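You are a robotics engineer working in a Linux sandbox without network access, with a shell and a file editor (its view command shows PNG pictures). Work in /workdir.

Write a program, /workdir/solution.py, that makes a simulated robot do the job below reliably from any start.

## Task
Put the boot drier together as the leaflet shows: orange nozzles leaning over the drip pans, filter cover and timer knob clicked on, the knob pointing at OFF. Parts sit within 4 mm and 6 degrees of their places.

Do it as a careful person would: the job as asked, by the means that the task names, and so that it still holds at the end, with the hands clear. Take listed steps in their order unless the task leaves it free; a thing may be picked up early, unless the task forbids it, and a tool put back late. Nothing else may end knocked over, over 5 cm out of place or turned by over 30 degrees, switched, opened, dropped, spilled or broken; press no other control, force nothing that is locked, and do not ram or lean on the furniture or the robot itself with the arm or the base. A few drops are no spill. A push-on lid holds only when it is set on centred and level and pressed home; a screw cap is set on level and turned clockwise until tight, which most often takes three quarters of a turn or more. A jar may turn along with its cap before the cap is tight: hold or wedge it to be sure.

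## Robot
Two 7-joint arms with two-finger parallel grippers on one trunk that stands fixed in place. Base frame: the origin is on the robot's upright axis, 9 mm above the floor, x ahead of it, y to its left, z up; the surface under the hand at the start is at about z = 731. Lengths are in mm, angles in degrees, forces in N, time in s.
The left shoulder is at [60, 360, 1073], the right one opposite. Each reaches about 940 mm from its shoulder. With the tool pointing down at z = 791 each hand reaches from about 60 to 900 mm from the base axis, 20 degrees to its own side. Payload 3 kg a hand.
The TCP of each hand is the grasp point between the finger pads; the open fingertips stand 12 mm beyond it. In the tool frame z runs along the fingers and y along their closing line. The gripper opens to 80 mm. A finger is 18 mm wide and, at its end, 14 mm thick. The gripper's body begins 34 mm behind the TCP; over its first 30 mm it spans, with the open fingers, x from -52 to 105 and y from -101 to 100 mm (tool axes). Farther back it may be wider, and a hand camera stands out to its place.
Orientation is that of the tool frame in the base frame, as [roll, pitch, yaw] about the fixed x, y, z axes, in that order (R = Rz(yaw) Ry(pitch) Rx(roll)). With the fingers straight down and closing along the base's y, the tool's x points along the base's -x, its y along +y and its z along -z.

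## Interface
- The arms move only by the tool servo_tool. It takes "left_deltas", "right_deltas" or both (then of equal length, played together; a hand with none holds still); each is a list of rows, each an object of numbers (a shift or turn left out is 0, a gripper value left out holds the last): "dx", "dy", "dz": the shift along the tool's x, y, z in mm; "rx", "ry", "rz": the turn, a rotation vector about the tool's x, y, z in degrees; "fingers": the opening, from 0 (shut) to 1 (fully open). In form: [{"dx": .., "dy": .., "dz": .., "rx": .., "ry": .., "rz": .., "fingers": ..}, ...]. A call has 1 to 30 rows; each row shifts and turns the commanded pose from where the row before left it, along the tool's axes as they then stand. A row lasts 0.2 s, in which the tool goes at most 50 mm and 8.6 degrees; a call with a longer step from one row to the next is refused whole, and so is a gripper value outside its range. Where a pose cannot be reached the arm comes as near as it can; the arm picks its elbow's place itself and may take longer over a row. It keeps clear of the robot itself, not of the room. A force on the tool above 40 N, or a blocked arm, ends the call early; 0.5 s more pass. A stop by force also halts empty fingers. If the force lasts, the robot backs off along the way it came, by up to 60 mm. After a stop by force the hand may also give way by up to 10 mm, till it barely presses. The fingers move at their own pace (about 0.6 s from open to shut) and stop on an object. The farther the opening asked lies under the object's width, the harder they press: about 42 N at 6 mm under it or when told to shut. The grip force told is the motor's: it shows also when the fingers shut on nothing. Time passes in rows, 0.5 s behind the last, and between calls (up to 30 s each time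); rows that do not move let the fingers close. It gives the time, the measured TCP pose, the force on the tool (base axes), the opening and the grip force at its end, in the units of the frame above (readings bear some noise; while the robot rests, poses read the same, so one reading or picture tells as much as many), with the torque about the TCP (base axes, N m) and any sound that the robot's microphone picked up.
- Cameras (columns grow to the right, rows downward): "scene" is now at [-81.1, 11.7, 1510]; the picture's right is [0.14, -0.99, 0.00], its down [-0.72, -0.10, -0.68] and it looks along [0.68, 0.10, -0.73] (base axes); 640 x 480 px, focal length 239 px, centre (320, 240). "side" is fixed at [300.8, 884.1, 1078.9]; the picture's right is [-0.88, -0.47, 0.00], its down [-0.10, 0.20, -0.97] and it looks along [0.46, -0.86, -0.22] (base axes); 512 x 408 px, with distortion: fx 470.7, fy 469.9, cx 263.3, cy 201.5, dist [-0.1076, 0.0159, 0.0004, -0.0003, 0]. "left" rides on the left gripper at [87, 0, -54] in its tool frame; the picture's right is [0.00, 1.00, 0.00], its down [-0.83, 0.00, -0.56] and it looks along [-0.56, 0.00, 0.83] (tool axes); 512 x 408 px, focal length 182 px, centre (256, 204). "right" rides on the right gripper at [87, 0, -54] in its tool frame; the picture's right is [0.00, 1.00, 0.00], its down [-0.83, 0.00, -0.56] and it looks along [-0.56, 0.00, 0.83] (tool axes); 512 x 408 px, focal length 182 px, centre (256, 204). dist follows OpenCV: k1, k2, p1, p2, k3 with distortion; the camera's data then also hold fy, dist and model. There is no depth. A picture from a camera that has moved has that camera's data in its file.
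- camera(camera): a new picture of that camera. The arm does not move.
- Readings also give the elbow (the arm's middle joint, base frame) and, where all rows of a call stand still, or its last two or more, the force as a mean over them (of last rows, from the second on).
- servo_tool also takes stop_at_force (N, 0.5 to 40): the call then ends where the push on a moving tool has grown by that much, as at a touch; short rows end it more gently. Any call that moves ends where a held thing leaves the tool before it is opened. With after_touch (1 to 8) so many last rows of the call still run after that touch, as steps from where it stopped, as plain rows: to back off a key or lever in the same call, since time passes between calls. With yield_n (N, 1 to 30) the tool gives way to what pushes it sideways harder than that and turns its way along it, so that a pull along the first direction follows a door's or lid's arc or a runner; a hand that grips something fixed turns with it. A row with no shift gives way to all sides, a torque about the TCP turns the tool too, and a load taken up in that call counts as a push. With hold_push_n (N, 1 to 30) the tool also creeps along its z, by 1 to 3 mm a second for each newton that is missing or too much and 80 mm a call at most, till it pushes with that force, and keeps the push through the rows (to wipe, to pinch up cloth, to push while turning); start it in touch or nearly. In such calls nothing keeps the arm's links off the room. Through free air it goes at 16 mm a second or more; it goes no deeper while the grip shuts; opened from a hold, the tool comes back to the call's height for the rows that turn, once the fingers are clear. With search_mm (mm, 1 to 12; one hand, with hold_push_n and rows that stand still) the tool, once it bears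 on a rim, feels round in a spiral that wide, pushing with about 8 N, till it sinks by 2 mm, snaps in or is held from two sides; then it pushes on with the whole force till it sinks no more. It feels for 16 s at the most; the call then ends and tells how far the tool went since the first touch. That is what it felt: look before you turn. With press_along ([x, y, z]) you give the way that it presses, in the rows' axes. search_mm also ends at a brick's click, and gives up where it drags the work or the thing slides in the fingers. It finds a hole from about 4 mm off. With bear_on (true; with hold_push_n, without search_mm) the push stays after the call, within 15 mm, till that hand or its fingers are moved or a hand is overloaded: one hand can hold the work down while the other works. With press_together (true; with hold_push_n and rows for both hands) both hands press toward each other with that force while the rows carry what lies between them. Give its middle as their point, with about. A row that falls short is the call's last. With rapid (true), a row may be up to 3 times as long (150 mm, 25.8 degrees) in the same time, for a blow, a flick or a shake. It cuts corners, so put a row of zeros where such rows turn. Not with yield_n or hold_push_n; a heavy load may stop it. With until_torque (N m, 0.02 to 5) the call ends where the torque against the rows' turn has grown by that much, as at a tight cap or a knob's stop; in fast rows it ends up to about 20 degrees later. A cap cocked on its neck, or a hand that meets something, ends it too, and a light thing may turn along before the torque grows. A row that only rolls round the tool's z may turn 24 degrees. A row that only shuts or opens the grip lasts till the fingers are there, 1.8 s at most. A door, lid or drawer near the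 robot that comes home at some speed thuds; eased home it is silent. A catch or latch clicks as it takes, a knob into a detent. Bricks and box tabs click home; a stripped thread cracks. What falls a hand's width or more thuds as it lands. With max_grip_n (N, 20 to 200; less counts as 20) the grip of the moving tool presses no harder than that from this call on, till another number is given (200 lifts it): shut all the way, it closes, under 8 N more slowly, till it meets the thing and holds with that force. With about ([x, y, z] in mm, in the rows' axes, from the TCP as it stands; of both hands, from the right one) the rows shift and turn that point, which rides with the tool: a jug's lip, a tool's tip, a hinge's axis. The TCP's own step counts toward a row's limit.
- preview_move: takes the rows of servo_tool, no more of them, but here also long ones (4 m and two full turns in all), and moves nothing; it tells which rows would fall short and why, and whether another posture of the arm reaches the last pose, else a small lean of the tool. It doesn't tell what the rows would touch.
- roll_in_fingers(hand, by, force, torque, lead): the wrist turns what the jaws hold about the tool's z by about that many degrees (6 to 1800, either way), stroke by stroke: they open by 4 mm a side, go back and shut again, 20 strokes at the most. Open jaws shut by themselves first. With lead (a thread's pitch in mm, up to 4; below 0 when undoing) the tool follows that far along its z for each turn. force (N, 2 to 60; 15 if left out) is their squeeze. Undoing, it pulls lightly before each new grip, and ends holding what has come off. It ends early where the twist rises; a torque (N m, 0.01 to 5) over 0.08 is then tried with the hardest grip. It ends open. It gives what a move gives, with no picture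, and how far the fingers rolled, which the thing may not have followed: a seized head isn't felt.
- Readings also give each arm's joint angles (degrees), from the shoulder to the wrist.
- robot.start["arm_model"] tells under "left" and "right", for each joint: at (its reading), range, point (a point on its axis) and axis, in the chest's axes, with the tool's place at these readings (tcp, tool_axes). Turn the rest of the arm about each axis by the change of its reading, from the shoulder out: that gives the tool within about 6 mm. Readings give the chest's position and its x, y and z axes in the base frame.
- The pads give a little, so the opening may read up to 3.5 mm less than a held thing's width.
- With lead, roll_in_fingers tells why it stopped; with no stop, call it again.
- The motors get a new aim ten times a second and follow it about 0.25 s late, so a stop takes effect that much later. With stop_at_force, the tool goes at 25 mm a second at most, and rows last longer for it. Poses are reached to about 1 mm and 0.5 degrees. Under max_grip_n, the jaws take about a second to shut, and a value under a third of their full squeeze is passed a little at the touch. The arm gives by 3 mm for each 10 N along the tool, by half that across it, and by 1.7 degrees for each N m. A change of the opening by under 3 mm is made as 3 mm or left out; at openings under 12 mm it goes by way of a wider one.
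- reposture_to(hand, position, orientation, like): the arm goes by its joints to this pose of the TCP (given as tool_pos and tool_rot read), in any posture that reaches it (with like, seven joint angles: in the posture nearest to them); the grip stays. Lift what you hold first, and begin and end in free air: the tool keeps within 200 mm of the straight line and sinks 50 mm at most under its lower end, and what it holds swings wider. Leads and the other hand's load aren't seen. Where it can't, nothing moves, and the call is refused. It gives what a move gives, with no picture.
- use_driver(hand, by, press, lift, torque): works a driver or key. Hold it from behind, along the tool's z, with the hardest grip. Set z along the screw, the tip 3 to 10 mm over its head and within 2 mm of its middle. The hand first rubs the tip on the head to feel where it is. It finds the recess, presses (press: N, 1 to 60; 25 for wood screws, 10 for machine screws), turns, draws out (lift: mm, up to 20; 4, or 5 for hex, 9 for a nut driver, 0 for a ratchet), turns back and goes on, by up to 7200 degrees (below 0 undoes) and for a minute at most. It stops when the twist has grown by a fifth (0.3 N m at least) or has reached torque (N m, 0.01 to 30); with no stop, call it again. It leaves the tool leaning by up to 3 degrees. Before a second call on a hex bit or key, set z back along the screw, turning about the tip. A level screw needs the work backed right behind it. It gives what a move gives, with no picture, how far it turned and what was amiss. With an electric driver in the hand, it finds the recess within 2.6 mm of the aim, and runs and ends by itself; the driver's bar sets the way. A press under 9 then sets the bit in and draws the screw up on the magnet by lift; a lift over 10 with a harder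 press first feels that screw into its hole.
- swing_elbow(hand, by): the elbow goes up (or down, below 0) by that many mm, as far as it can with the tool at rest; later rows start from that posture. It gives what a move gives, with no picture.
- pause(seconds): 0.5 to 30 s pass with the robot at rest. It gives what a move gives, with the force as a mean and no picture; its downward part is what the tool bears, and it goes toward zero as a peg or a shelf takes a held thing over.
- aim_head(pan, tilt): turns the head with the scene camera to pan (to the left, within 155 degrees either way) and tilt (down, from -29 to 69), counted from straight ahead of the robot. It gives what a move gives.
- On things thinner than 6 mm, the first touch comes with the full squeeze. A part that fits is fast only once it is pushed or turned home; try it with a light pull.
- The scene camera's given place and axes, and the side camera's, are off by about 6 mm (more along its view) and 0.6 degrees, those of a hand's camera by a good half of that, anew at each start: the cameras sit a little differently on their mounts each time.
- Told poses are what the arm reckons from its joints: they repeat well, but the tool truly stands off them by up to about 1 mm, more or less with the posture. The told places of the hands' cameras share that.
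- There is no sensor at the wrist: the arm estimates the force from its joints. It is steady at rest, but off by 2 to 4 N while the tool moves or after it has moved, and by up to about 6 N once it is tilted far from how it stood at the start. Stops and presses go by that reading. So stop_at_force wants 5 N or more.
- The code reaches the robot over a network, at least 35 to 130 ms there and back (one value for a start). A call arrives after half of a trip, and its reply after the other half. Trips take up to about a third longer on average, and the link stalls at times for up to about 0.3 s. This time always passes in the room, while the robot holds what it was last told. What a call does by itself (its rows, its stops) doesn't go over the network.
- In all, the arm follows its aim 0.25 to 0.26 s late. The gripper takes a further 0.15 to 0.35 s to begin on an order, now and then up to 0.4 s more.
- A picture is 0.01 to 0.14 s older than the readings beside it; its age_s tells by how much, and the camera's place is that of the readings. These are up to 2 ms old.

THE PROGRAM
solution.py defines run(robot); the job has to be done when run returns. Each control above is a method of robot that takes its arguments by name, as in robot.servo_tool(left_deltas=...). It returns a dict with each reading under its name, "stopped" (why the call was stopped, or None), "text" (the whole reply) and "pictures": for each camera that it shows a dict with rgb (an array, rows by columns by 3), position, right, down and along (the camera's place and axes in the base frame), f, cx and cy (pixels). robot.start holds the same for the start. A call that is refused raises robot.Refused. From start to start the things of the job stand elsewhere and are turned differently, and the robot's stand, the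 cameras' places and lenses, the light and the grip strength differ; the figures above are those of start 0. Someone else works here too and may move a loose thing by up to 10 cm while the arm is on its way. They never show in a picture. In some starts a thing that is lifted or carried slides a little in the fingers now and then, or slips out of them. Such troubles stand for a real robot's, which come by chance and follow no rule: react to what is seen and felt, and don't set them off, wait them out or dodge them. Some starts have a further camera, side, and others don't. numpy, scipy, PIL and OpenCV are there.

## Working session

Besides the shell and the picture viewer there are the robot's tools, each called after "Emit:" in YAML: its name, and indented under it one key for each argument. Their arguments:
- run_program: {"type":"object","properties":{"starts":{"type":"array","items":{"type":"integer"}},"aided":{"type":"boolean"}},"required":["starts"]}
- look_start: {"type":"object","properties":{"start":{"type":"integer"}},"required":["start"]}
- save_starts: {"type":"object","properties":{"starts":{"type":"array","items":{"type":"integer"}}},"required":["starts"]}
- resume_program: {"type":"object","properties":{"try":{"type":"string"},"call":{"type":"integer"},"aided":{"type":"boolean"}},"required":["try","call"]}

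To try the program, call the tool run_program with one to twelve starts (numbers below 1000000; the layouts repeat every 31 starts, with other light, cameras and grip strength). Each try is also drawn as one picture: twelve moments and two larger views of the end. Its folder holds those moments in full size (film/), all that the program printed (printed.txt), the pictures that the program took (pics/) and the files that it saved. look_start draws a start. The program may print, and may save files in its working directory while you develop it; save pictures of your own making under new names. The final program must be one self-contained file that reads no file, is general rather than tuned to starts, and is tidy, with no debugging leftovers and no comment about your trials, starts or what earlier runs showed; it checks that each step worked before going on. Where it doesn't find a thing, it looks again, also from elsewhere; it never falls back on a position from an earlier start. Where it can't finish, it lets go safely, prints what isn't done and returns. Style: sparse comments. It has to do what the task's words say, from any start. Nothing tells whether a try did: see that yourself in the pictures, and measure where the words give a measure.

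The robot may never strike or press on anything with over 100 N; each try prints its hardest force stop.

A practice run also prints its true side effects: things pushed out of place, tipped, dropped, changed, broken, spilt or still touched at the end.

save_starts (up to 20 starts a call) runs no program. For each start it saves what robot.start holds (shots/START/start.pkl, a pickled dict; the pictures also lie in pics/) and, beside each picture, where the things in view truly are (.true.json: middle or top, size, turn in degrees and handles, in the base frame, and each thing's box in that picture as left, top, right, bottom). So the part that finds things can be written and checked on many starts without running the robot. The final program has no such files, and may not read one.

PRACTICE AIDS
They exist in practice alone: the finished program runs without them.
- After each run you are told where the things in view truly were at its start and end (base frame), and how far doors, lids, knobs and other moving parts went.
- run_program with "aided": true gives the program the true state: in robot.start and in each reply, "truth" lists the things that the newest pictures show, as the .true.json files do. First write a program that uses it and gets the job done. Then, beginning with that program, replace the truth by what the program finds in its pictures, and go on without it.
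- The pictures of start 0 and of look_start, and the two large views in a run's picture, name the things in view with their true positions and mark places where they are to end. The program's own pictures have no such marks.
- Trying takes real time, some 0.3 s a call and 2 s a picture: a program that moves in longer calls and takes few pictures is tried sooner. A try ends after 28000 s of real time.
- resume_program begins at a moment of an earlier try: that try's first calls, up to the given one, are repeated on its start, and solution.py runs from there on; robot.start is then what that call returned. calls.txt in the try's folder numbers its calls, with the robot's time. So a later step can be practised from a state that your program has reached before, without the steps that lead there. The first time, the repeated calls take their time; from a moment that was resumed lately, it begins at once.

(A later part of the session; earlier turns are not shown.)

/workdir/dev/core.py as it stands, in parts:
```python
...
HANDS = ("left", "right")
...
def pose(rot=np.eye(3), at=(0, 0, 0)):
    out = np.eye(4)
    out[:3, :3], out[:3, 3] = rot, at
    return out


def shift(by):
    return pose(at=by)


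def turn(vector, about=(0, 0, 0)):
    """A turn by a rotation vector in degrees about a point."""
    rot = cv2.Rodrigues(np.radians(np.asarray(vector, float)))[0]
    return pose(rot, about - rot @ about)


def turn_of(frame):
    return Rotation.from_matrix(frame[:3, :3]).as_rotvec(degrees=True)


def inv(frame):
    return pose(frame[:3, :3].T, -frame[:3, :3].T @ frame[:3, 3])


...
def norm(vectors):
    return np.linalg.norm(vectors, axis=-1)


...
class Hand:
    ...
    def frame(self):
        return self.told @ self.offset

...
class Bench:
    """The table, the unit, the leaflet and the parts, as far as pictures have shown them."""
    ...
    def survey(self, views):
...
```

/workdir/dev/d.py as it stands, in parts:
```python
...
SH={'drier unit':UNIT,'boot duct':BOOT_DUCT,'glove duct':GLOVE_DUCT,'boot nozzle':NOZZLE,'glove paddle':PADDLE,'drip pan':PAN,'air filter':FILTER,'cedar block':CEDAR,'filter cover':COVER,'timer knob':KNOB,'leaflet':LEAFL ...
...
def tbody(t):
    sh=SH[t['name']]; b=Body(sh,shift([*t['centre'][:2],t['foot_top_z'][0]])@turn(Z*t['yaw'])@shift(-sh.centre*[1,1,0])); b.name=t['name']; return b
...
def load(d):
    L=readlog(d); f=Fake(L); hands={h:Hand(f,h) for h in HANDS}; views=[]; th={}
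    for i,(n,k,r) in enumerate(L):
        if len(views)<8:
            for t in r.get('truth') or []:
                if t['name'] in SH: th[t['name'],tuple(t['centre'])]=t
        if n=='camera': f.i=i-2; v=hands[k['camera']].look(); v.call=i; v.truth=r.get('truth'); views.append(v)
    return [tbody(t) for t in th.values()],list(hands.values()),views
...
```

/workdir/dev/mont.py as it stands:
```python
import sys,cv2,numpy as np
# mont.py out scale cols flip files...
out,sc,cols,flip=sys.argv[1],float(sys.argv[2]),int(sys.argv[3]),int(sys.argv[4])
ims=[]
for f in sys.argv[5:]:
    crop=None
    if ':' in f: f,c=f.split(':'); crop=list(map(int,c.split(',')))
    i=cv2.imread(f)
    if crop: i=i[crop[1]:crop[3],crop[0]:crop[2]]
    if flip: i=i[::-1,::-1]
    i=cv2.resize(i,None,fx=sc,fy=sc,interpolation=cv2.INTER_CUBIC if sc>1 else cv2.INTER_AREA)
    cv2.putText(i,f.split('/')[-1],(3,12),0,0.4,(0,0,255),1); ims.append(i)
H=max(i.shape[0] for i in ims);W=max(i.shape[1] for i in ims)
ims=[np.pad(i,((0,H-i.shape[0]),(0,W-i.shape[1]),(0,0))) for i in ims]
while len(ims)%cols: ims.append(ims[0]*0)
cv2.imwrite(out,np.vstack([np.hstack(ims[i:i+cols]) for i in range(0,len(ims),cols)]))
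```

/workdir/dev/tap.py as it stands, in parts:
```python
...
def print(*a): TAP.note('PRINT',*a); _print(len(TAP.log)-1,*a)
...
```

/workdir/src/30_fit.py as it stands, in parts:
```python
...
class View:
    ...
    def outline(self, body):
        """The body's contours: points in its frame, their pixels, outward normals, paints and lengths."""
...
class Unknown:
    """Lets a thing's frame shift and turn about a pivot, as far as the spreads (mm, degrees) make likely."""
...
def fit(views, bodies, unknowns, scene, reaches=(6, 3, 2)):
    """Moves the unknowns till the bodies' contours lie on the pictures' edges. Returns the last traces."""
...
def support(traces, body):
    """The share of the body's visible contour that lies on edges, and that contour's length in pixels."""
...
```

Emit:
run_program:
  starts: [12,1,28]
  aided: true

```text
start 12: the program ran to its end; ended at 401 s after 351 calls; force stops 1, the hardest at 40 N; side effects: none; picture: runs/011_start12/film.png
truly, at the start (base frame, mm): drier unit middle [816.0, 1.0, 776.0], turned -179.0 degrees; boot duct middle [717.0, 384.0, 788.0], turned 47.0 degrees; boot nozzle middle [681.0, 187.0, 785.0], turned 165.0 degrees; glove duct middle [547.0, 299.0, 768.0], turned -174.0 degrees; glove paddle middle [803.0, 278.0, 786.0], turned -32.0 degrees; drip pan middle [346.0, 99.0, 749.0], turned -148.0 degrees; boot duct middle [573.0, -344.0, 788.0], turned 76.0 degrees; boot nozzle middle [647.0, -251.0, 785.0], turned 131.0 degrees; glove duct middle [633.0, -115.0, 768.0], turned -69.0 degrees; glove paddle middle [533.0, -281.0, 786.0], turned -8.0 degrees; drip pan middle [524.0, -129.0, 749.0], turned 3.0 degrees; air filter middle [506.0, 112.0, 751.0], turned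 -73.0 degrees; cedar block middle [522.0, 10.0, 753.0], turned 1.0 degrees; filter cover middle [599.0, -39.0, 754.0], turned 42.0 degrees; timer knob middle [447.0, -138.0, 750.0], turned 89.0 degrees; leaflet middle [886.0, -387.0, 873.0], turned -106.0 degrees
truly, at the end (base frame, mm): drier unit middle [769.0, 4.0, 776.0], turned 179.0 degrees; boot duct middle [717.0, 384.0, 788.0], turned 47.0 degrees; boot nozzle middle [681.0, 187.0, 785.0], turned 165.0 degrees; glove duct middle [547.0, 299.0, 768.0], turned -174.0 degrees; glove paddle middle [803.0, 278.0, 786.0], turned -32.0 degrees; drip pan middle [346.0, 99.0, 749.0], turned -148.0 degrees; boot duct middle [573.0, -344.0, 788.0], turned 76.0 degrees; boot nozzle middle [647.0, -251.0, 785.0], turned 131.0 degrees; glove duct middle [360.0, -258.0, 768.0], turned 60.0 degrees; glove paddle middle [533.0, -281.0, 786.0], turned -8.0 degrees; drip pan middle [524.0, -129.0, 749.0], turned 3.0 degrees; air filter middle [506.0, 112.0, 751.0], turned -73.0 degrees; cedar block middle [522.0, 10.0, 753.0], turned 1.0 degrees; filter cover middle [300.0, -78.0, 754.0], turned 0.0 degrees; timer knob middle [447.0, -138.0, 750.0], turned 89.0 degrees
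was
113 the drier unit isn't where it was
117 the drier unit isn't where it was
121 the drier unit isn't where it was
125 the drier unit isn't where it was
129 the drier unit isn't where it was
133 the drier unit isn't where it was
137 the drier unit isn't where it was
141 the drier unit isn't where it was
145 the drier unit isn't where it was
149 the drier unit isn't where it was
153 the drier unit isn't where it was
157 the drier unit isn't where it was
161 the drier unit isn't where it was
165 the drier unit isn't where it was
169 the drier unit isn't where it was
173 the drier unit isn't where it was
177 the drier unit isn't where it was
181 the drier unit isn't where it was
185 the drier unit isn't where it was
189 the drier unit isn't where it was
193 the drier unit isn't where it was
197 the drier unit isn't where it was
201 the drier unit isn't where it was
205 the drier unit isn't where it was
209 the drier unit isn't where it was
213 the drier unit isn't where it was
217 the drier unit isn't where it was
221 the drier unit isn't where it was
225 the drier unit isn't where it was
229 the drier unit isn't where it was
233 the drier unit isn't where it was
237 the drier unit isn't where it was
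241 the drier unit isn't where it was
245 the drier unit isn't where it was
249 the drier unit isn't where it was
253 the drier unit isn't where it was
257 the drier unit isn't where it was
261 the drier unit isn't where it was
265 the drier unit isn't where it was
269 the drier unit isn't where it was
273 the drier unit isn't where it was
277 the drier unit isn't where it was
281 the drier unit isn't where it was
285 the drier unit isn't where it was
289 the drier unit isn't where it was
293 the drier unit isn't where it was
297 the drier unit isn't where it was
301 the drier unit isn't where it was
305 the drier unit isn't where it was
309 the drier unit isn't where it was
313 the drier unit isn't where it was
317 the drier unit isn't where it was
321 the drier unit isn't where it was
325 the drier unit isn't where it was
329 the drier unit isn't where it was
333 the drier unit isn't where it was
337 the drier unit isn't where it was
341 the drier unit isn't where it was
345 the drier unit isn't where it was
349 the drier unit isn't where it was
349 Gave up: too many setbacks. Not in place: air filter, filter cover, timer knob, cedar block, drip pan, drip pan, glove duct, glove duct, glove paddle, glove paddle, boot duct, boot duct, boot nozzle, boot nozzle

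start 1: the program ran to its end; ended at 619 s after 362 calls; force stops 0; side effects: none; picture: runs/011_start1/film.png
truly, at the start (base frame, mm): drier unit middle [648.0, 77.0, 779.0], turned -88.0 degrees; boot duct middle [590.0, 364.0, 791.0], turned -127.0 degrees; boot nozzle middle [733.0, 275.0, 789.0], turned -127.0 degrees; glove duct middle [493.0, 148.0, 771.0], turned -8.0 degrees; glove paddle middle [857.0, 304.0, 790.0], turned 118.0 degrees; drip pan middle [478.0, 217.0, 753.0], turned -102.0 degrees; boot duct middle [826.0, 91.0, 791.0], turned 128.0 degrees; boot nozzle middle [807.0, -181.0, 789.0], turned 69.0 degrees; glove duct middle [807.0, -46.0, 771.0], turned -105.0 degrees; glove paddle middle [696.0, -187.0, 790.0], turned -47.0 degrees; drip pan middle [512.0, -154.0, 753.0], turned -84.0 degrees; air filter middle [424.0, 87.0, 755.0], turned 22.0 degrees; cedar block middle [411.0, -126.0, 757.0], turned 77.0 degrees; filter cover middle [484.0, 11.0, 758.0], turned -73.0 degrees; timer knob middle [699.0, -269.0, 754.0], turned 18.0 degrees; leaflet middle [1000.0, -169.0, 876.0], turned -90.0 degrees
truly, at the end (base frame, mm): drier unit middle [648.0, 77.0, 779.0], turned -88.0 degrees; boot duct middle [701.0, -31.0, 844.0], turned -88.0 degrees; boot nozzle middle [679.0, 188.0, 919.0], turned -87.0 degrees; glove duct middle [701.0, 117.0, 824.0], turned -88.0 degrees; glove paddle middle [701.0, 117.0, 882.0], turned 92.0 degrees; drip pan middle [615.0, -30.0, 806.0], turned -88.0 degrees; boot duct middle [692.0, 189.0, 844.0], turned 92.0 degrees; boot nozzle middle [688.0, -32.0, 919.0], turned -88.0 degrees; glove duct middle [704.0, 41.0, 824.0], turned -87.0 degrees; glove paddle middle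 [704.0, 41.0, 882.0], turned 94.0 degrees; drip pan middle [607.0, 181.0, 806.0], turned -88.0 degrees; air filter middle [605.0, 106.0, 810.0], turned -88.0 degrees; cedar block middle [656.0, 77.0, 810.0], turned -150.0 degrees; filter cover middle [605.0, 106.0, 811.0], turned -88.0 degrees; timer knob middle [604.0, 36.0, 807.0], turned -85.0 degrees; splash guard middle [595.0, -849.0, 755.0], turned -90.0 degrees

start 28: the program ran to its end; ended at 228 s after 114 calls; force stops 0; side effects: none; picture: runs/011_start28/film.png
truly, at the start (base frame, mm): drier unit middle [703.0, 116.0, 766.0], turned -84.0 degrees; boot duct middle [499.0, 448.0, 778.0], turned 151.0 degrees; boot nozzle middle [812.0, 339.0, 776.0], turned 167.0 degrees; glove duct middle [842.0, 157.0, 758.0], turned -26.0 degrees; glove paddle middle [563.0, 369.0, 777.0], turned 130.0 degrees; drip pan middle [415.0, 203.0, 740.0], turned -14.0 degrees; boot duct middle [798.0, -135.0, 778.0], turned -70.0 degrees; boot nozzle middle [770.0, -264.0, 776.0], turned -42.0 degrees; glove duct middle [789.0, -192.0, 758.0], turned 101.0 degrees; glove paddle middle [643.0, -166.0, 777.0], turned -10.0 degrees; drip pan middle [501.0, -131.0, 740.0], turned 96.0 degrees; air filter middle [466.0, 119.0, 742.0], turned 4.0 degrees; cedar block middle [862.0, 16.0, 744.0], turned 102.0 degrees; filter cover middle [486.0, -38.0, 745.0], turned 61.0 degrees; timer knob middle [525.0, -199.0, 741.0], turned 175.0 degrees
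truly, at the end (base frame, mm): drier unit middle [689.0, 114.0, 766.0], turned -84.0 degrees; boot duct middle [499.0, 448.0, 778.0], turned 151.0 degrees; boot nozzle middle [812.0, 339.0, 776.0], turned 167.0 degrees; glove duct middle [842.0, 157.0, 758.0], turned -26.0 degrees; glove paddle middle [563.0, 369.0, 777.0], turned 130.0 degrees; drip pan middle [415.0, 203.0, 740.0], turned -14.0 degrees; boot duct middle [798.0, -135.0, 778.0], turned -70.0 degrees; boot nozzle middle [770.0, -264.0, 776.0], turned -42.0 degrees; glove duct middle [789.0, -192.0, 758.0], turned 101.0 degrees; glove paddle middle [643.0, -166.0, 777.0], turned -10.0 degrees; drip pan middle [501.0, -131.0, 740.0], turned 96.0 degrees; air filter middle [644.0, 139.0, 797.0], turned 96.0 degrees; cedar block middle [862.0, 16.0, 744.0], turned 102.0 degrees; filter cover middle [644.0, 139.0, 798.0], turned -84.0 degrees; timer knob middle [647.0, 69.0, 794.0], turned -84.0 degrees
111 Gave up: no way to bring a cedar block to its place. Not in place: cedar block, drip pan, drip pan, glove duct, glove duct, glove paddle, glove paddle, boot duct, boot duct, boot nozzle, boot nozzle
```

```bash
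cd /workdir; head -48 runs/011_start12/log.txt | cut -c1-190; echo; grep -v "see" runs/011_start1/log.txt | grep -v grip | cut -c1-150
```

```text
28 CARRY glove duct right cost 17 w 26 38.0 at [ 633. -115.  767.] lean 15 15 [ 360. -260.  767.] [ 1.2  0.  46.3]
32    see [1.6 0.8 0.6] U79 gd82 pa79 co89 no94 gp97 kn86 ce60
34    grip 26.0 35.4 [-0.6  0.5 -0.3]
37    see [ 1.5  0.7 -0. ] U62 gd95 pa75 co89 no86 gp96 kn95 ce63 ('held', [2.2, 0.1, -1.4], [-0.0, 0.6, -0.1])
41    see [-0.9 -0.1 -0.1] gd96 bd97 gp88 kn80 ('held', [0.1, -0.0, -0.2], [-0.0, -0.2, 0.0])
44    see [ 0.1 -0.1 -1. ] gd94 bd95 gp83 ('held', [0.2, 0.0, -0.0], [0.0, 0.0, -0.1])
49    see [-0.5 -0.3 -1.4] gd93 pa90 bd88 no98 gp85 kn86
49 CARRY filter cover right cost 17 w 44 56.0 at [599. -39. 753.] lean 0 0 [300. -80. 753.] [-0.  0. 22.]
53    see [ 0.1  0.4 -0.3] no94 pa82 co89 fi59 ce71
55    grip 43.1 35.0 [-0.2  0.2  0.4]
58    see [ 0.1  0.1 -0.3] pa74 co86 fi51 ce73 ('held', [0.1, -0.1, 0.3], [0.3, -0.3, 0.4])
62    see [ 0.3 -0.7 -0.3] gd96 pa98 pa97 co89 kn85 ce99 ('held', [-0.1, 0.1, 0.0], [-0.1, -0.0, -0.1])
65    see [ 0.  -0.1 -0.2] gd99 pa96 co85 kn94 ('held', [-0.4, 0.2, 0.2], [-0.2, -0.2, -0.2])
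70    see [ 0.1 -0.5 -0.2] gd98 pa95 pa97 co92 kn87 ce89
70 CARRY drier unit right cost 48 w 33.9 45.9 at [817.   2. 774.] lean 15 15 [717.   1. 774.] [ 2.5  9.4 68.1]
74    see [ 0.2  1.1 -0.4] U87 gp94
76    grip 32.9 35.1 [-0.8  1.7 -1. ]
77    !  17 (right hand): the force on the tool passed its limit at 40 N (the readin
81    see [ 0.2  0.6 -1.1] U10 no85
81 CARRY drier unit right cost 35 w 33.9 45.9 at [746.  -7. 774.] lean 0 0 [726.  -7. 774.] [ 0.   8.  68.3]
85    see [ 0.6 -1.  -0.7] U7 pa91 no93
85 PRINT the drier unit isn't where it was
85 CARRY drier unit right cost 35 w 33.9 45.9 at [746.  -7. 774.] lean 0 0 [726.  -7. 774.] [ 0.   8.  68.3]
89    see [ 0.5 -1.3 -1.1] U8 pa91 no93
89 PRINT the drier unit isn't where it was
89 CARRY drier unit right cost 35 w 33.9 45.9 at [746.  -7. 774.] lean 0 0 [726.  -7. 774.] [ 0.   8.  68.3]
93    see [ 0.7 -1.  -1.2] U7 pa93 no93
93 PRINT the drier unit isn't where it was
93 CARRY drier unit right cost 35 w 33.9 45.9 at [746.  -7. 774.] lean 0 0 [726.  -7. 774.] [ 0.   8.  68.3]
97    see [ 0.7 -0.9 -1.1] U8 pa91 no94
97 PRINT the drier unit isn't where it was
97 CARRY drier unit right cost 35 w 33.9 45.9 at [746.  -7. 774.] lean 0 0 [726.  -7. 774.] [ 0.   8.  68.3]
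101    see [ 0.6 -1.2 -1.6] U7 pa91 no95
101 PRINT the drier unit isn't where it was
101 CARRY drier unit right cost 35 w 33.9 45.9 at [746.  -7. 774.] lean 0 0 [726.  -7. 774.] [ 0.   8.  68.3]
105    see [ 0.2 -0.9 -1. ] U7 pa92 no95
105 PRINT the drier unit isn't where it was
105 CARRY drier unit right cost 35 w 33.9 45.9 at [746.  -7. 774.] lean 0 0 [726.  -7. 774.] [ 0.   8.  68.3]
109    see [ 0.1 -0.4 -1.3] U7 pa92 no93
109 PRINT the drier unit isn't where it was
109 CARRY drier unit right cost 35 w 33.9 45.9 at [746.  -7. 774.] lean 0 0 [726.  -7. 774.] [ 0.   8.  68.3]
113    see [ 0.4 -1.3 -0.8] U9 pa92 no94
113 PRINT the drier unit isn't where it was
113 CARRY drier unit right cost 35 w 33.9 45.9 at [746.  -7. 774.] lean 0 0 [726.  -7. 774.] [ 0.   8.  68.3]
117    see [ 0.3 -1.  -1.1] U7 pa94 no94
117 PRINT the drier unit isn't where it was
117 CARRY drier unit right cost 35 w 33.9 45.9 at [746.  -7. 774.] lean 0 0 [726.  -7. 774.] [ 0.   8.  68.3]
121    see [ 0.5 -0.9 -1. ] U8 pa92 no94

28 CARRY air filter left cost 24 w 30 42.0 at [424.  87. 754.] lean 0 0 seat [-0.  0. 19.]
47    !  3 (left hand): it sank and bears again, or is held from two sides; the comm [-0.3, -0.6, -6.6]
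49    push 9.1 -> 2.2 True [-9.6  4.  28.6]
53    settle fi 1.2 0.1 True
53 CARRY filter cover left cost 17 w 64 76.0 at [485.  10. 757.] lean 0 0 seat [-0. -0. 22.]
71    !  3 (left hand): it sank and bears again, or is held from two sides; the comm [-1.3, 0.1, -8.8]
72    ! snap 
72    push 12.2 -> 1.3 True [-3.5  3.5 15.4]
76    settle co 2.6 1.4 True
76 CARRY timer knob right cost 21 w 30 42.0 at [ 699. -269.  753.] lean 0 0 seat [-0. -0. 17.]
95    !  3 (right hand): it sank and bears again, or is held from two sides; the com [-0.3, 0.1, -8.4]
97    ! snap 
97    push 10.2 -> -2.1 True [-12.3  -8.1  29.2]
101    settle kn 2.0 4.3 True
101 CARRY cedar block right cost 23 w 26 38.0 at [ 411. -127.  756.] lean 0 0 seat [ 0.  0. 20.]
121    push 2.5 -> 2.4 True [ -6.8 -16.7  29.1]
125    settle ce 0.5 0.2 True
125 CARRY drip pan left cost 38 w 54 66.0 at [478. 217. 752.] lean 15 15 seat [-0.  -3.2 20.9]
144    push 1.5 -> 1.5 True [-0.2  1.1  0.8]
148    settle pa 0.8 0.5 True
148 CARRY drip pan left cost 29 w 64 76.0 at [ 511. -154.  752.] lean 0 0 seat [-0.  0. 21.]
165    push 1.4 -> 1.4 True [-0.4 -0.1  1.2]
169    settle pa 1.3 0.5 True
169 CARRY glove duct right cost 24 w 30 42.0 at [806. -45. 771.] lean 15 15 seat [-0.  -1.9 49.2]
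188    push 1.0 -> 1.0 True [-1.2 -0.1 -0.4]
192    settle gd 1.3 1.3 True
192 CARRY glove duct left cost 16 w 26 38.0 at [493. 148. 771.] lean 0 0 seat [-0.  0. 46.]
210    push 1.3 -> 1.3 True [-0.9 -2.3 -0.1]
214    settle gd 1.0 1.4 True
214 CARRY glove paddle right cost 16 w 16.6 28.6 at [ 695. -187.  789.] lean 0 0 seat [ 0. -0. 77.]
232    push 0.2 -> 0.2 True [-1.   0.3  0.8]
236    settle gp 2.3 1.5 True
236 CARRY glove paddle left cost 17 w 16.6 28.6 at [856. 304. 789.] lean 15 15 seat [-2.   0.  77.3]
254    push 0.2 -> 0.2 True [ 0.  -0.4  4. ]
258    settle gp 1.3 1.0 True
258 CARRY boot duct left cost 19 w 44 56.0 at [590. 363. 791.] lean 15 15 seat [ 1.7  0.  86.3]
274    push 1.8 -> 1.8 True [1.8 0.7 0.7]
278    settle bd 1.5 0.5 True
278 CARRY boot duct left cost 26 w 44 56.0 at [826.  90. 791.] lean 15 15 seat [-1.7  0.  86.3]
295    push 1.0 -> 1.0 True [-1.9 -0.4  1.4]
299    settle bd 1.0 0.7 True
299 CARRY boot nozzle right cost 19 w 31 43.0 at [ 806. -182.  788.] lean 0 0 seat [  0. -22.  71.]
318    !  3 (right hand): it sank and bears again, or is held from two sides; the com [0.0, -0.3, -7.0]
319    push 9.7 -> 1.8 True [-5.6 -1.5 15.2]
323    settle no 1.9 0.9 True
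323 CARRY boot nozzle left cost 28 w 31 43.0 at [732. 274. 788.] lean 30 30 seat [ -0.  -26.5  74.8]
341    push 0.7 -> 0.7 True [ 0.1 -0.8  2. ]
345    settle no 1.3 0.6 True
360    settle gp 1.3 0.4 True
360    settle bd 0.4 0.3 True
360    settle fi 1.2 0.1 True
360    settle co 0.3 0.6 True
360    settle gd 0.5 0.1 True
360    settle gp 1.3 1.2 True
360    settle pa 0.5 0.3 True
360    settle gd 0.5 1.2 True
360    settle pa 1.1 0.7 True
360    settle ce 0.2 0.3 True
360    settle bd 0.8 0.3 True
360    settle no 1.4 0.4 True
360    settle no 1.2 0.5 True
360    settle kn 0.9 4.1 True
```

```bash
cd /workdir && cat > dev/calls.py <<'E'
import pickle,sys
L=pickle.load(open(sys.argv[1]+'/log.pkl','rb')); h=sys.argv[2]; name=sys.argv[5] if len(sys.argv)>5 else ''
for i in range(int(sys.argv[3]),int(sys.argv[4])):
    n,k,r=L[i]
    if n=='camera':
        print(i,'cam',[(t['centre'],t['yaw'],t['tilt'],t['foot_top_z']) for t in r.get('truth') or [] if t['name']==name]); continue
    if n!='pause': print(i,n[:5],len(k.get(h+'_deltas',[])),r['clock'],r[h+'_tool_pos'],r[h+'_tool_rot'],r[h+'_width'],r[h+'_grasp_force'],r[h+'_ft_force'],(r['stopped'] or '')[:330] if 'asked' not in (r['stopped'] or '') else 'touch')
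E
python dev/calls.py runs/011_start12 right 74 82 'drier unit'; grep -A4 'CARRY drier' runs/011_start28/log.txt | cut -c1-170; python dev/calls.py runs/011_start28 left 31 40 'drier unit';  python dev/calls.py runs/011_start28 right 33 37 'drier unit'; python dev/mont.py pics/k.png 1 3 1 runs/011_start12/pics/0{74,81}_right.png; ls runs/011_start12/pics | sed -n 44,56p | tr '\n' ' '
```

```text
74 cam [([816.0, 1.0, 776.0], -179.0, 0, [740.0, 811.0])]
75 servo 7 130.7 [814.7, -8.0, 807.7] [179.9, 15.3, -149.3] 46.2 0.1 [-0.6, 0.9, -1.0] 
76 servo 1 132.3 [814.7, -7.8, 807.7] [179.9, 15.3, -149.3] 32.9 35.1 [-0.8, 1.7, -1.0] 
77 servo 21 136.1 [744.0, -16.3, 807.6] [180.0, 14.8, -149.7] 0.0 26.3 [-6.2, 0.5, 0.2] stopped in row 17 (right hand): the force on the tool passed its limit at 40 N (the readings are from after the stop); the commanded pose is now the measured one
78 servo 1 137.9 [744.3, -16.6, 807.6] [-180.0, 14.7, -149.7] 46.5 0.1 [-0.8, 0.0, -1.3] 
79 servo 8 140.0 [745.3, -17.5, 877.5] [-179.7, 15.1, -149.7] 46.5 0.1 [-0.5, 0.0, -2.0] 
81 cam [([769.0, 4.0, 776.0], 179.0, 0, [740.0, 811.0])]
28 CARRY drier unit left cost 35 w 33.9 45.9 at [704. 116. 765.] lean 0 0 [685. 110. 765.] [ 0.   8.  68.3]
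33    see [-0.4 -0.5 -0.5] U91 gd96 ce81 no98
35    grip 31.7 35.8 [-0.1  1.8  0.3]
40    see [-0.  -0.5 -0.5] U92 gd92 ce80 bd97 no97
40 CARRY air filter left cost 24 w 30 42.0 at [467. 118. 741.] lean 0 0 seat [-0.  0. 19.]
31 servo 27 69.9 [711.8, 117.1, 847.4] [179.7, -0.2, -159.1] 46.1 0.1 [0.4, -0.2, -1.2] 
33 cam [([703.0, 116.0, 766.0], -84.0, 0, [731.0, 802.0])]
34 servo 7 73.9 [712.0, 116.7, 799.5] [-179.7, 0.2, -159.6] 46.1 0.0 [-0.1, 1.6, 0.0] 
35 servo 1 75.1 [712.0, 116.8, 799.5] [-179.8, 0.2, -159.6] 31.7 35.8 [-0.1, 1.8, 0.3] 
36 servo 5 76.7 [696.5, 113.7, 798.5] [180.0, 0.5, -159.5] 31.9 36.2 [10.4, 3.0, -0.3] 
37 servo 1 78.2 [696.3, 113.7, 798.4] [180.0, 0.5, -159.5] 45.8 0.0 [0.1, 0.6, -0.3] 
38 servo 8 80.4 [693.0, 110.2, 869.6] [180.0, 0.1, -159.5] 45.8 0.1 [-0.1, 0.4, -2.1] 
33 cam [([703.0, 116.0, 766.0], -84.0, 0, [731.0, 802.0])]
34 servo 0 73.9 [418.3, -598.6, 1074.3] [-179.8, 0.0, -179.9] 79.9 0.1 [2.3, -1.1, 1.2] 
35 servo 0 75.1 [418.3, -598.6, 1074.3] [-179.8, 0.0, -179.9] 79.9 0.1 [2.4, -1.1, 1.3] 
36 servo 0 76.7 [418.7, -598.5, 1074.2] [-179.8, 0.0, -179.9] 79.9 0.0 [2.2, -1.1, 1.4] 
085_right.png 090_right.json 090_right.png 099_right.json 099_right.png 104_right.json 104_right.png 108_right.json 108_right.png 113_right.json 113_right.png 117_right.json 117_right.png [ WARN:0@0.011] global loadsave.cpp:275 findDecoder imread_('runs/011_start12/pics/074_right.png'): can't open/read file: check file path/integrity
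Traceback (most recent call last):
  File "/workdir/dev/mont.py", line 10, in <module>
    if flip: i=i[::-1,::-1]
               ~^^^^^^^^^^^
TypeError: 'NoneType' object is not subscriptable
```

```bash
cd /workdir && export OMP_NUM_THREADS=1 && cat > dev/t20.py <<'E'
from d import *
L=pickle.load(open(sys.argv[1]+'/log.pkl','rb'))
def told(r,h): return pose(Rotation.from_euler('xyz',r[h+'_tool_rot'],degrees=True).as_matrix(),r[h+'_tool_pos'])
rows=[]
for h in HANDS:
    C=M=told(L[0][2],h)
    for i,(n,k,r) in enumerate(L):
        if h+'_tool_pos' not in r: continue
        N=told(r,h)
        if h+'_deltas' in k:
            D=np.eye(4)
            for d in k[h+'_deltas']: D=D@shift([d.get(a,0) for a in('dx','dy','dz')])@turn([d.get(a,0) for a in('rx','ry','rz')])
            if r['stopped'] or 'hold_push_n' in k: C=N
            else:
                C=C@D
                if norm(D[:3,3])>0: rows.append((i,norm(D[:3,3]),*(N-C)[:3,3],*(N-M@D)[:3,3],*turn_of(N@inv(C)),*turn_of(N@inv(M@D))))
        M=N
R=np.array(rows); print(R[12:34,:8])
print('rms vs integrated',np.sqrt((R[:,2:5]**2).mean(0)),np.sqrt((R[:,8:11]**2).mean(0)),'vs measured',np.sqrt((R[:,5:8]**2).mean(0)),np.sqrt((R[:,11:]**2).mean(0)))
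E
python dev/t20.py runs/011_start1
```

```text
[[ 43.    30.22  -1.31  -1.03   1.04  -0.26  -0.16   0.48]
 [ 51.    50.    -0.36   0.5  -11.9   -0.45   0.5  -12.  ]
 [ 54.    56.23   0.5    0.75 -12.23   0.98  -0.25   0.07]
 [ 55.   183.56  -0.17   0.56 -12.06  -0.7    0.67  -0.62]
 [ 58.    49.99   0.25  -0.42 -11.47   0.54  -0.29   0.18]
 [ 60.    25.     0.09   0.4  -11.47  -0.35   0.65   0.  ]
 [ 63.    89.57   0.43   1.27 -10.74   0.12   0.35   0.93]
 [ 64.   153.71   0.39   0.51 -11.61   0.08  -0.92   0.12]
 [ 67.    30.47   0.55   0.54 -11.62   0.21   0.42   0.21]
 [ 74.    50.    -0.42  -0.72  -6.09  -0.4   -0.72  -5.99]
 [ 77.   210.44  -1.89  -0.43  -5.63   0.09   0.64   0.56]
 [ 78.   527.54  -3.55  -0.5   -6.6   -1.63  -0.05  -0.71]
 [128.   402.69  -2.24  -1.47  -5.65   0.64  -0.11  -0.36]
 [129.   142.44  -0.74  -1.4   -5.12  -0.17   0.12   0.54]
 [132.    50.14  -0.69  -1.4   -5.46  -0.44   0.12  -0.01]
 [134.    25.    -1.    -1.69  -5.46   0.07  -0.33   0.  ]
 [137.    85.26  -2.19  -1.02  -6.21  -0.22   0.66  -0.55]
 [138.   282.53  -2.18  -1.87  -4.22   1.46   0.05   0.41]
 [141.    31.99  -1.36  -1.83  -4.46   0.59  -0.15  -0.12]
 [146.    50.     0.82   0.82   0.1    0.82   0.82   0.1 ]
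 [149.    45.23   0.4   -0.31  -0.13  -0.32  -0.86   0.07]
 [150.   186.81  -0.73   1.36  -0.93   0.11   0.51  -0.6 ]]
rms vs integrated [1.26 1.52 6.37] [0.22 0.29 0.2 ] vs measured [0.71 0.67 2.39] [0.13 0.15 0.15]
```

```bash
cd /workdir && export OMP_NUM_THREADS=1 && sed -i 's/print(R\[12:34,:8\])/R=R[R[:,0]<76]; print(R[-24:,:11])/' dev/t20.py && python dev/t20.py runs/011_start12
```

```text
[[  2.   356.19   0.2    0.5   -0.1   -0.     0.3    0.2    0.1   -0.1    0.  ]
 [ 17.   256.38   0.83   0.94   0.23   0.53   0.24   0.13   0.24   0.06   0.03]
 [ 20.   291.85   0.08   1.05   0.02  -0.83   0.43  -1.49  -0.16  -0.12   0.17]
 [ 23.   254.23   0.12   0.33   0.01  -0.25  -0.8   -0.71   0.15  -0.05  -0.01]
 [ 26.   215.12   0.01  -0.23   0.57   0.41  -0.74   1.04   0.03  -0.03  -0.2 ]
 [ 29.   369.22   0.46   0.77   0.52  -0.14   0.4    0.68  -0.05  -0.11  -0.04]
 [ 30.    54.53   1.17   0.73   0.25   0.6    0.01  -0.27  -0.08  -0.02  -0.11]
 [ 33.    51.25   0.9    0.69   0.44  -0.09  -0.07   0.09   0.01   0.17  -0.41]
 [ 35.    25.     0.75   0.17  -0.66  -0.32  -0.41  -0.1   -0.02   0.26   0.12]
 [ 38.    26.11   0.46   0.4   -0.67  -0.37   0.13  -0.01  -0.02   0.26   0.12]
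 [ 39.   306.62   0.49   0.71  -0.41  -0.19   0.87  -1.03  -0.24   0.    -0.34]
 [ 42.    27.4    0.32   0.56   0.18  -0.17  -0.33   0.91   0.08  -0.18  -0.32]
 [ 47.    50.    -0.94   0.18   0.    -0.94   0.18   0.    -0.     0.    -0.  ]
 [ 50.    76.14  -1.55   0.99   0.66  -0.51   0.81   0.76  -0.23  -0.2    0.08]
 [ 51.   337.9   -1.1    0.95   0.3    0.39   0.05  -0.31  -0.28  -0.28   0.11]
 [ 54.    49.81  -1.24   0.56   0.38  -0.28  -0.05   0.37  -0.3   -0.17   0.13]
 [ 56.    25.    -1.6    0.98  -0.72  -0.39   0.29  -1.2   -0.3   -0.17   0.13]
 [ 59.    15.76  -1.76   0.65  -0.58  -0.11  -0.22  -0.16  -0.37  -0.1    0.13]
 [ 60.   301.29  -0.95  -0.18  -1.34   0.72  -0.14  -0.49  -0.16  -0.11   0.3 ]
 [ 63.    31.01  -0.93  -0.04  -0.94  -0.23   0.28   0.4   -0.45   0.01   0.24]
 [ 68.    50.    -0.55  -0.79  -1.1   -0.65  -0.89  -0.9    0.     0.     0.  ]
 [ 71.    97.9   -0.24  -1.07   0.4    0.41  -0.58   1.2    0.1    0.     0.1 ]
 [ 72.   523.09   0.02   0.23  -1.84   0.39   0.31  -2.37  -0.01   0.24   0.26]
 [ 75.    47.23  -0.26  -0.16  -2.94   0.08  -0.14  -0.9   -0.09   0.29   0.17]]
rms vs integrated [0.81 0.66 0.82] [0.19 0.14 0.17] vs measured [0.51 0.58 0.89] [0.15 0.11 0.14]
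```

```bash
cd /workdir && python dev/calls.py runs/011_start1 right 80 102 'timer knob' | cut -c1-150; awk '$1>=80 && $1<=101' runs/011_start1/log.txt | cut -c1-170; grep -h "held" runs/011_start1/log.txt | sed 's/.*held.,//' | paste - - - | tr -d ','; grep settle runs/011_start28/log.txt
```

```text
81 cam [([699.0, -269.0, 754.0], 18.0, 0, [744.0, 764.0])]
82 servo 7 151.6 [699.1, -269.0, 761.1] [-179.7, 0.1, -132.4] 42.1 0.0 [-1.2, 0.6, -1.4] 
83 servo 1 153.3 [699.2, -269.1, 761.2] [-179.7, 0.1, -132.4] 29.2 29.5 [-1.1, 0.6, -1.3] 
84 servo 4 154.7 [698.8, -269.1, 786.6] [-179.6, 0.1, -132.4] 29.2 30.3 [-2.2, 0.3, -1.3] 
86 cam [([699.0, -270.0, 779.0], 18.0, 0, [769.0, 789.0])]
87 servo 3 157.0 [698.6, -269.5, 875.7] [-179.7, 0.0, -132.4] 29.2 30.1 [-2.2, -1.0, -0.8] 
88 servo 15 160.6 [606.2, 36.4, 865.3] [-180.0, 0.1, 122.8] 29.2 29.5 [-1.9, -0.1, -1.7] 
90 cam [([607.0, 35.0, 858.0], -87.0, 0, [848.0, 868.0])]
91 servo 4 163.8 [603.8, 36.0, 832.1] [179.9, 0.8, 122.9] 29.2 30.2 [-0.4, -0.1, 0.2] 
93 cam [([604.0, 35.0, 825.0], -86.0, 1, [815.0, 835.0])]
94 servo 8 166.8 [603.6, 36.7, 823.9] [179.7, 1.3, 123.7] 29.2 30.0 [-0.6, -0.5, -0.5] touch
95 servo 3 169.5 [603.3, 36.8, 815.4] [179.7, 0.8, 123.7] 29.2 30.3 [-2.2, 0.1, 0.9] stopped in row 3 (right hand): it sank and bears again, or is hel
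96 servo 8 171.7 [603.4, 36.7, 814.9] [179.6, 0.8, 123.7] 29.2 30.0 [-8.0, -4.4, 15.6] 
97 servo 8 173.8 [603.4, 36.6, 811.6] [179.5, 0.9, 123.6] 29.4 29.5 [-12.3, -8.1, 29.2] 
98 servo 1 175.7 [603.3, 36.5, 811.4] [179.6, 0.8, 123.7] 42.3 0.1 [-1.6, 1.1, 0.0] 
99 servo 6 177.4 [603.2, 36.6, 847.1] [179.6, 0.8, 123.7] 42.3 0.1 [-1.0, -0.6, -2.5] 
101 cam [([604.0, 36.0, 807.0], -85.0, 0, [797.0, 817.0])]
81    see [-0.3  0.5  0.1] gp93 no92 kn76
83    grip 29.2 29.5 [-1.1  0.6 -1.3]
86    see [-0.4  0.2  0.5] gp87 no89 kn86 ('held', [0.0, 0.0, 0.9], [-0.0, 0.4, 0.0])
90    see [ 1.7 -0.9  1.5] U85 co86 gp91 pa98 ce91 bd93 kn89 ('held', [-0.5, 0.0, 0.3], [-0.0, 0.3, -0.0])
93    see [ 1.2 -0.8  1.3] U76 co86 gp90 pa98 ce98 bd99 kn88 ('held', [-0.4, 0.2, 0.3], [-0.0, -0.0, -0.0])
95    !  3 (right hand): it sank and bears again, or is held from two sides; the com [-0.3, 0.1, -8.4]
97    ! snap 
97    push 10.2 -> -2.1 True [-12.3  -8.1  29.2]
101    see [ 1.3 -0.9  1.3] U82 co90 gp91 pa97 ce89 bd98 kn81
101    settle kn 2.0 4.3 True
101 CARRY cedar block right cost 23 w 26 38.0 at [ 411. -127.  756.] lean 0 0 seat [ 0.  0. 20.]
 [-0.4 -0.1 1.2] [0.3 1.1 0.1])	 [0.2 -0.2 1.4] [0.2 3.1 0.3])	 [-0.3 0.1 -0.1] [-0.0 -0.1 -0.2])
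47    !  3 (left hand): it sank and bears again or is held from two sides; the comm [-0.3 -0.6 -6.6]	 [0.4 -0.0 -0.1] [0.4 0.7 0.1])	 [0.1 -0.0 0.2] [0.1 0.7 -0.0])
 [0.1 -0.1 -0.1] [0.1 -0.1 0.1])	71    !  3 (left hand): it sank and bears again or is held from two sides; the comm [-1.3 0.1 -8.8]	 [0.0 0.0 0.9] [-0.0 0.4 0.0])
 [-0.5 0.0 0.3] [-0.0 0.3 -0.0])	 [-0.4 0.2 0.3] [-0.0 -0.0 -0.0])	95    !  3 (right hand): it sank and bears again or is held from two sides; the com [-0.3 0.1 -8.4]
 [-0.3 -0.0 0.0] [-0.0 0.1 0.0])	 [-0.5 -0.1 0.3] [0.1 0.1 0.0])	 [-0.6 0.1 0.4] [0.0 -0.1 0.0])
 [0.3 -0.1 0.3] [0.3 1.1 0.1])	 [0.3 0.1 0.1] [0.1 -0.7 -0.0])	 [-0.9 0.0 0.1] [-0.0 1.1 -0.2])
 [-3.0 -0.0 1.1] [0.1 1.4 0.2])	 [-0.1 -0.0 0.1] [0.1 -0.2 0.1])	 [-0.3 -0.0 -0.0] [-0.2 0.1 -0.1])
 [0.8 0.0 0.8] [-0.2 -0.6 0.4])	 [1.4 0.0 -2.0] [0.1 1.5 -0.2])	 [-0.1 -0.1 0.2] [0.1 0.2 0.1])
 [-0.0 -0.1 -0.5] [0.0 0.5 -0.1])	 [0.1 0.1 -0.2] [-0.1 0.1 0.2])	 [-0.2 -0.1 0.1] [-0.0 0.2 0.0])
 [-0.2 -0.3 0.7] [0.2 0.2 0.0])	 [-0.2 0.3 0.1] [-0.2 -0.1 0.2])	 [-0.6 0.4 -0.0] [-0.2 -0.6 -0.3])
 [-1.2 -0.8 -0.6] [0.6 0.2 0.2])	 [0.3 0.0 -0.5] [-0.0 0.8 -0.0])	 [-0.3 0.0 0.8] [0.0 -0.4 -0.2])
 [0.2 0.1 0.4] [-0.1 0.2 0.2])	 [-0.2 -0.0 -0.1] [0.0 -0.2 -0.1])	 [-0.7 -0.0 -0.2] [0.0 -0.6 0.0])
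 [0.0 0.2 -0.1] [-0.1 -0.0 0.2])	 [-0.1 -0.1 0.2] [0.1 0.4 -0.0])	 [-0.1 0.0 -0.2] [-0.1 0.1 -0.3])
 [0.1 -0.4 -0.5] [0.2 1.9 -0.2])	 [-0.0 0.1 0.5] [0.1 2.6 0.4])	 [0.5 -0.2 -0.6] [0.2 1.7 0.1])
318    !  3 (right hand): it sank and bears again or is held from two sides; the com [0.0 -0.3 -7.0]	 [0.5 -0.6 -0.8] [0.5 0.5 0.3])	 [0.5 0.0 -0.8] [0.0 0.6 -0.0])
 [-0.6 -0.1 -0.0] [0.1 -0.5 0.2])		
64    settle fi 1.0 1.4 True
87    settle co 2.6 1.5 True
111    settle kn 0.2 0.3 True
```

```bash
cd /workdir && export OMP_NUM_THREADS=1; python dev/calls.py runs/011_start1 right 303 324 'boot nozzle' | cut -c1-170; cat > dev/t21.py <<'E'
from d import *
d=sys.argv[1]
scene,hands,views=load(d)
B=Bench(740); B.survey(views[:8]); V={v.call:v for v in views}; print(B.height,[h.mount.frame[:3,3] for h in hands])
ims=[]
for a in sys.argv[2:]:
    call,name=a.split(':'); v=V[int(call)]; sc=[tbody(t) for t in v.truth if t['name'] in SH]; b=min([b for b in sc if name in b.name],key=lambda b:norm(b.centre-v.frame[:3,3])); b.frame=inv(v.frame)@b.frame; b.parent=v.hand
    U=Unknown(b,(3,3,3,1,3,3),(0,0,0)); tr=fit([v],[b],[U],sc,(5,3,2,1.5)); print('  fit',U.change,support(tr,b))
    k=5; im=cv2.resize(np.clip(v.rgb[:,:,::-1],0,255).astype(np.uint8),None,fx=k,fy=k,interpolation=cv2.INTER_CUBIC)
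    for bb in [b]+v.fingers:
      pts,px,n,_,_=v.outline(bb)
      for q in px: cv2.circle(im,tuple(((q+.5)*k).astype(int)),1,(0,255,0),-1)
    for q,w in zip(tr[0].found,tr[0].weight): cv2.circle(im,tuple(((q+.5)*k).astype(int)),2,(255,0,0),-1)
    ims.append(im[175*k:365*k,205*k:305*k][::-1,::-1])
cv2.imwrite('pics/k.png',np.hstack(ims))
E
grep -n "held" runs/011_start1/log.txt | awk '{print $1}' | cut -d: -f2 | tr '\n' ' '; python dev/t21.py runs/011_start1 309:nozzle 316:nozzle 45:air
```

```text
304 cam [([733.0, 275.0, 789.0], -127.0, 0, [744.0, 834.0]), ([807.0, -181.0, 789.0], 69.0, 0, [744.0, 834.0])]
305 servo 7 519.9 [814.8, -182.2, 816.4] [179.8, -0.1, 159.8] 43.0 0.0 [-1.7, -0.2, -1.3] 
306 servo 1 521.5 [814.8, -182.2, 816.4] [179.8, -0.1, 159.8] 30.4 29.6 [-1.8, 0.2, -1.1] 
307 servo 4 522.9 [815.2, -182.5, 841.3] [179.8, 0.0, 159.8] 30.4 30.5 [-0.5, -0.1, -2.3] 
309 cam [([733.0, 275.0, 789.0], -127.0, 0, [744.0, 834.0]), ([807.0, -181.0, 813.0], 70.0, 0, [768.0, 858.0])]
310 servo 6 525.9 [814.3, -182.0, 1004.2] [179.8, -0.1, 159.8] 30.4 29.8 [-2.2, 0.1, -1.2] 
311 servo 27 531.9 [681.7, -32.5, 1003.6] [-179.9, 1.6, 2.7] 30.1 29.4 [-2.1, 0.4, -1.1] 
313 cam [([733.0, 275.0, 789.0], -127.0, 0, [744.0, 834.0]), ([689.0, -33.0, 975.0], -87.0, 2, [929.0, 1021.0])]
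314 servo 3 534.9 [683.1, -31.0, 975.2] [-179.8, 4.5, 2.8] 30.1 29.3 [-2.6, -0.4, -0.7] 
316 cam [([733.0, 275.0, 789.0], -127.0, 0, [744.0, 834.0]), ([689.0, -31.0, 947.0], -87.0, 5, [899.0, 994.0])]
317 servo 12 539.0 [685.5, -31.0, 956.8] [179.8, 5.7, 3.0] 30.1 29.6 [-0.6, -0.6, -1.2] touch
318 servo 3 544.6 [685.1, -31.4, 949.7] [180.0, 4.5, 3.4] 30.1 30.1 [-1.6, 0.3, 0.0] stopped in row 3 (right hand): it sank and bears again, or is held from two sides; th
319 servo 8 546.7 [686.0, -30.8, 948.9] [-180.0, 3.8, 3.1] 30.1 29.4 [-5.6, -1.5, 15.2] 
320 servo 1 548.5 [686.0, -30.9, 948.9] [-180.0, 3.8, 3.1] 43.2 0.1 [-1.9, -0.3, -0.2] 
321 servo 6 550.3 [686.0, -31.7, 990.5] [180.0, 4.3, 3.6] 43.2 0.0 [-1.4, -0.9, -0.6] 
323 cam [([733.0, 275.0, 789.0], -127.0, 0, [744.0, 834.0]), ([688.0, -32.0, 919.0], -88.0, 0, [874.0, 964.0])]
38 42 45 47 62 66 69 71 86 90 93 95 110 114 117 136 140 143 157 161 164 180 184 187 202 206 209 224 228 231 246 250 253 266 270 273 287 291 294 309 313 316 318 333 337 340 743.2049186416575 [array([ 81.51,   0.69, -51.26]), array([ 84.54,  -0.77, -52.85])]
  fit [ 1.18  0.34  0.04  0.08 -0.14 -0.12] (np.float64(0.8315876073795931), np.float64(452.7330809717814))
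  fit [ 3.82 -1.2  -2.57 -0.23 -5.83 -0.62] (np.float64(0.6216815379049804), np.float64(456.4129857112236))
  fit [-2.49  0.63  1.07 -0.11 -1.43  0.41] (np.float64(0.9864923755582079), np.float64(49.961152177138665))
```

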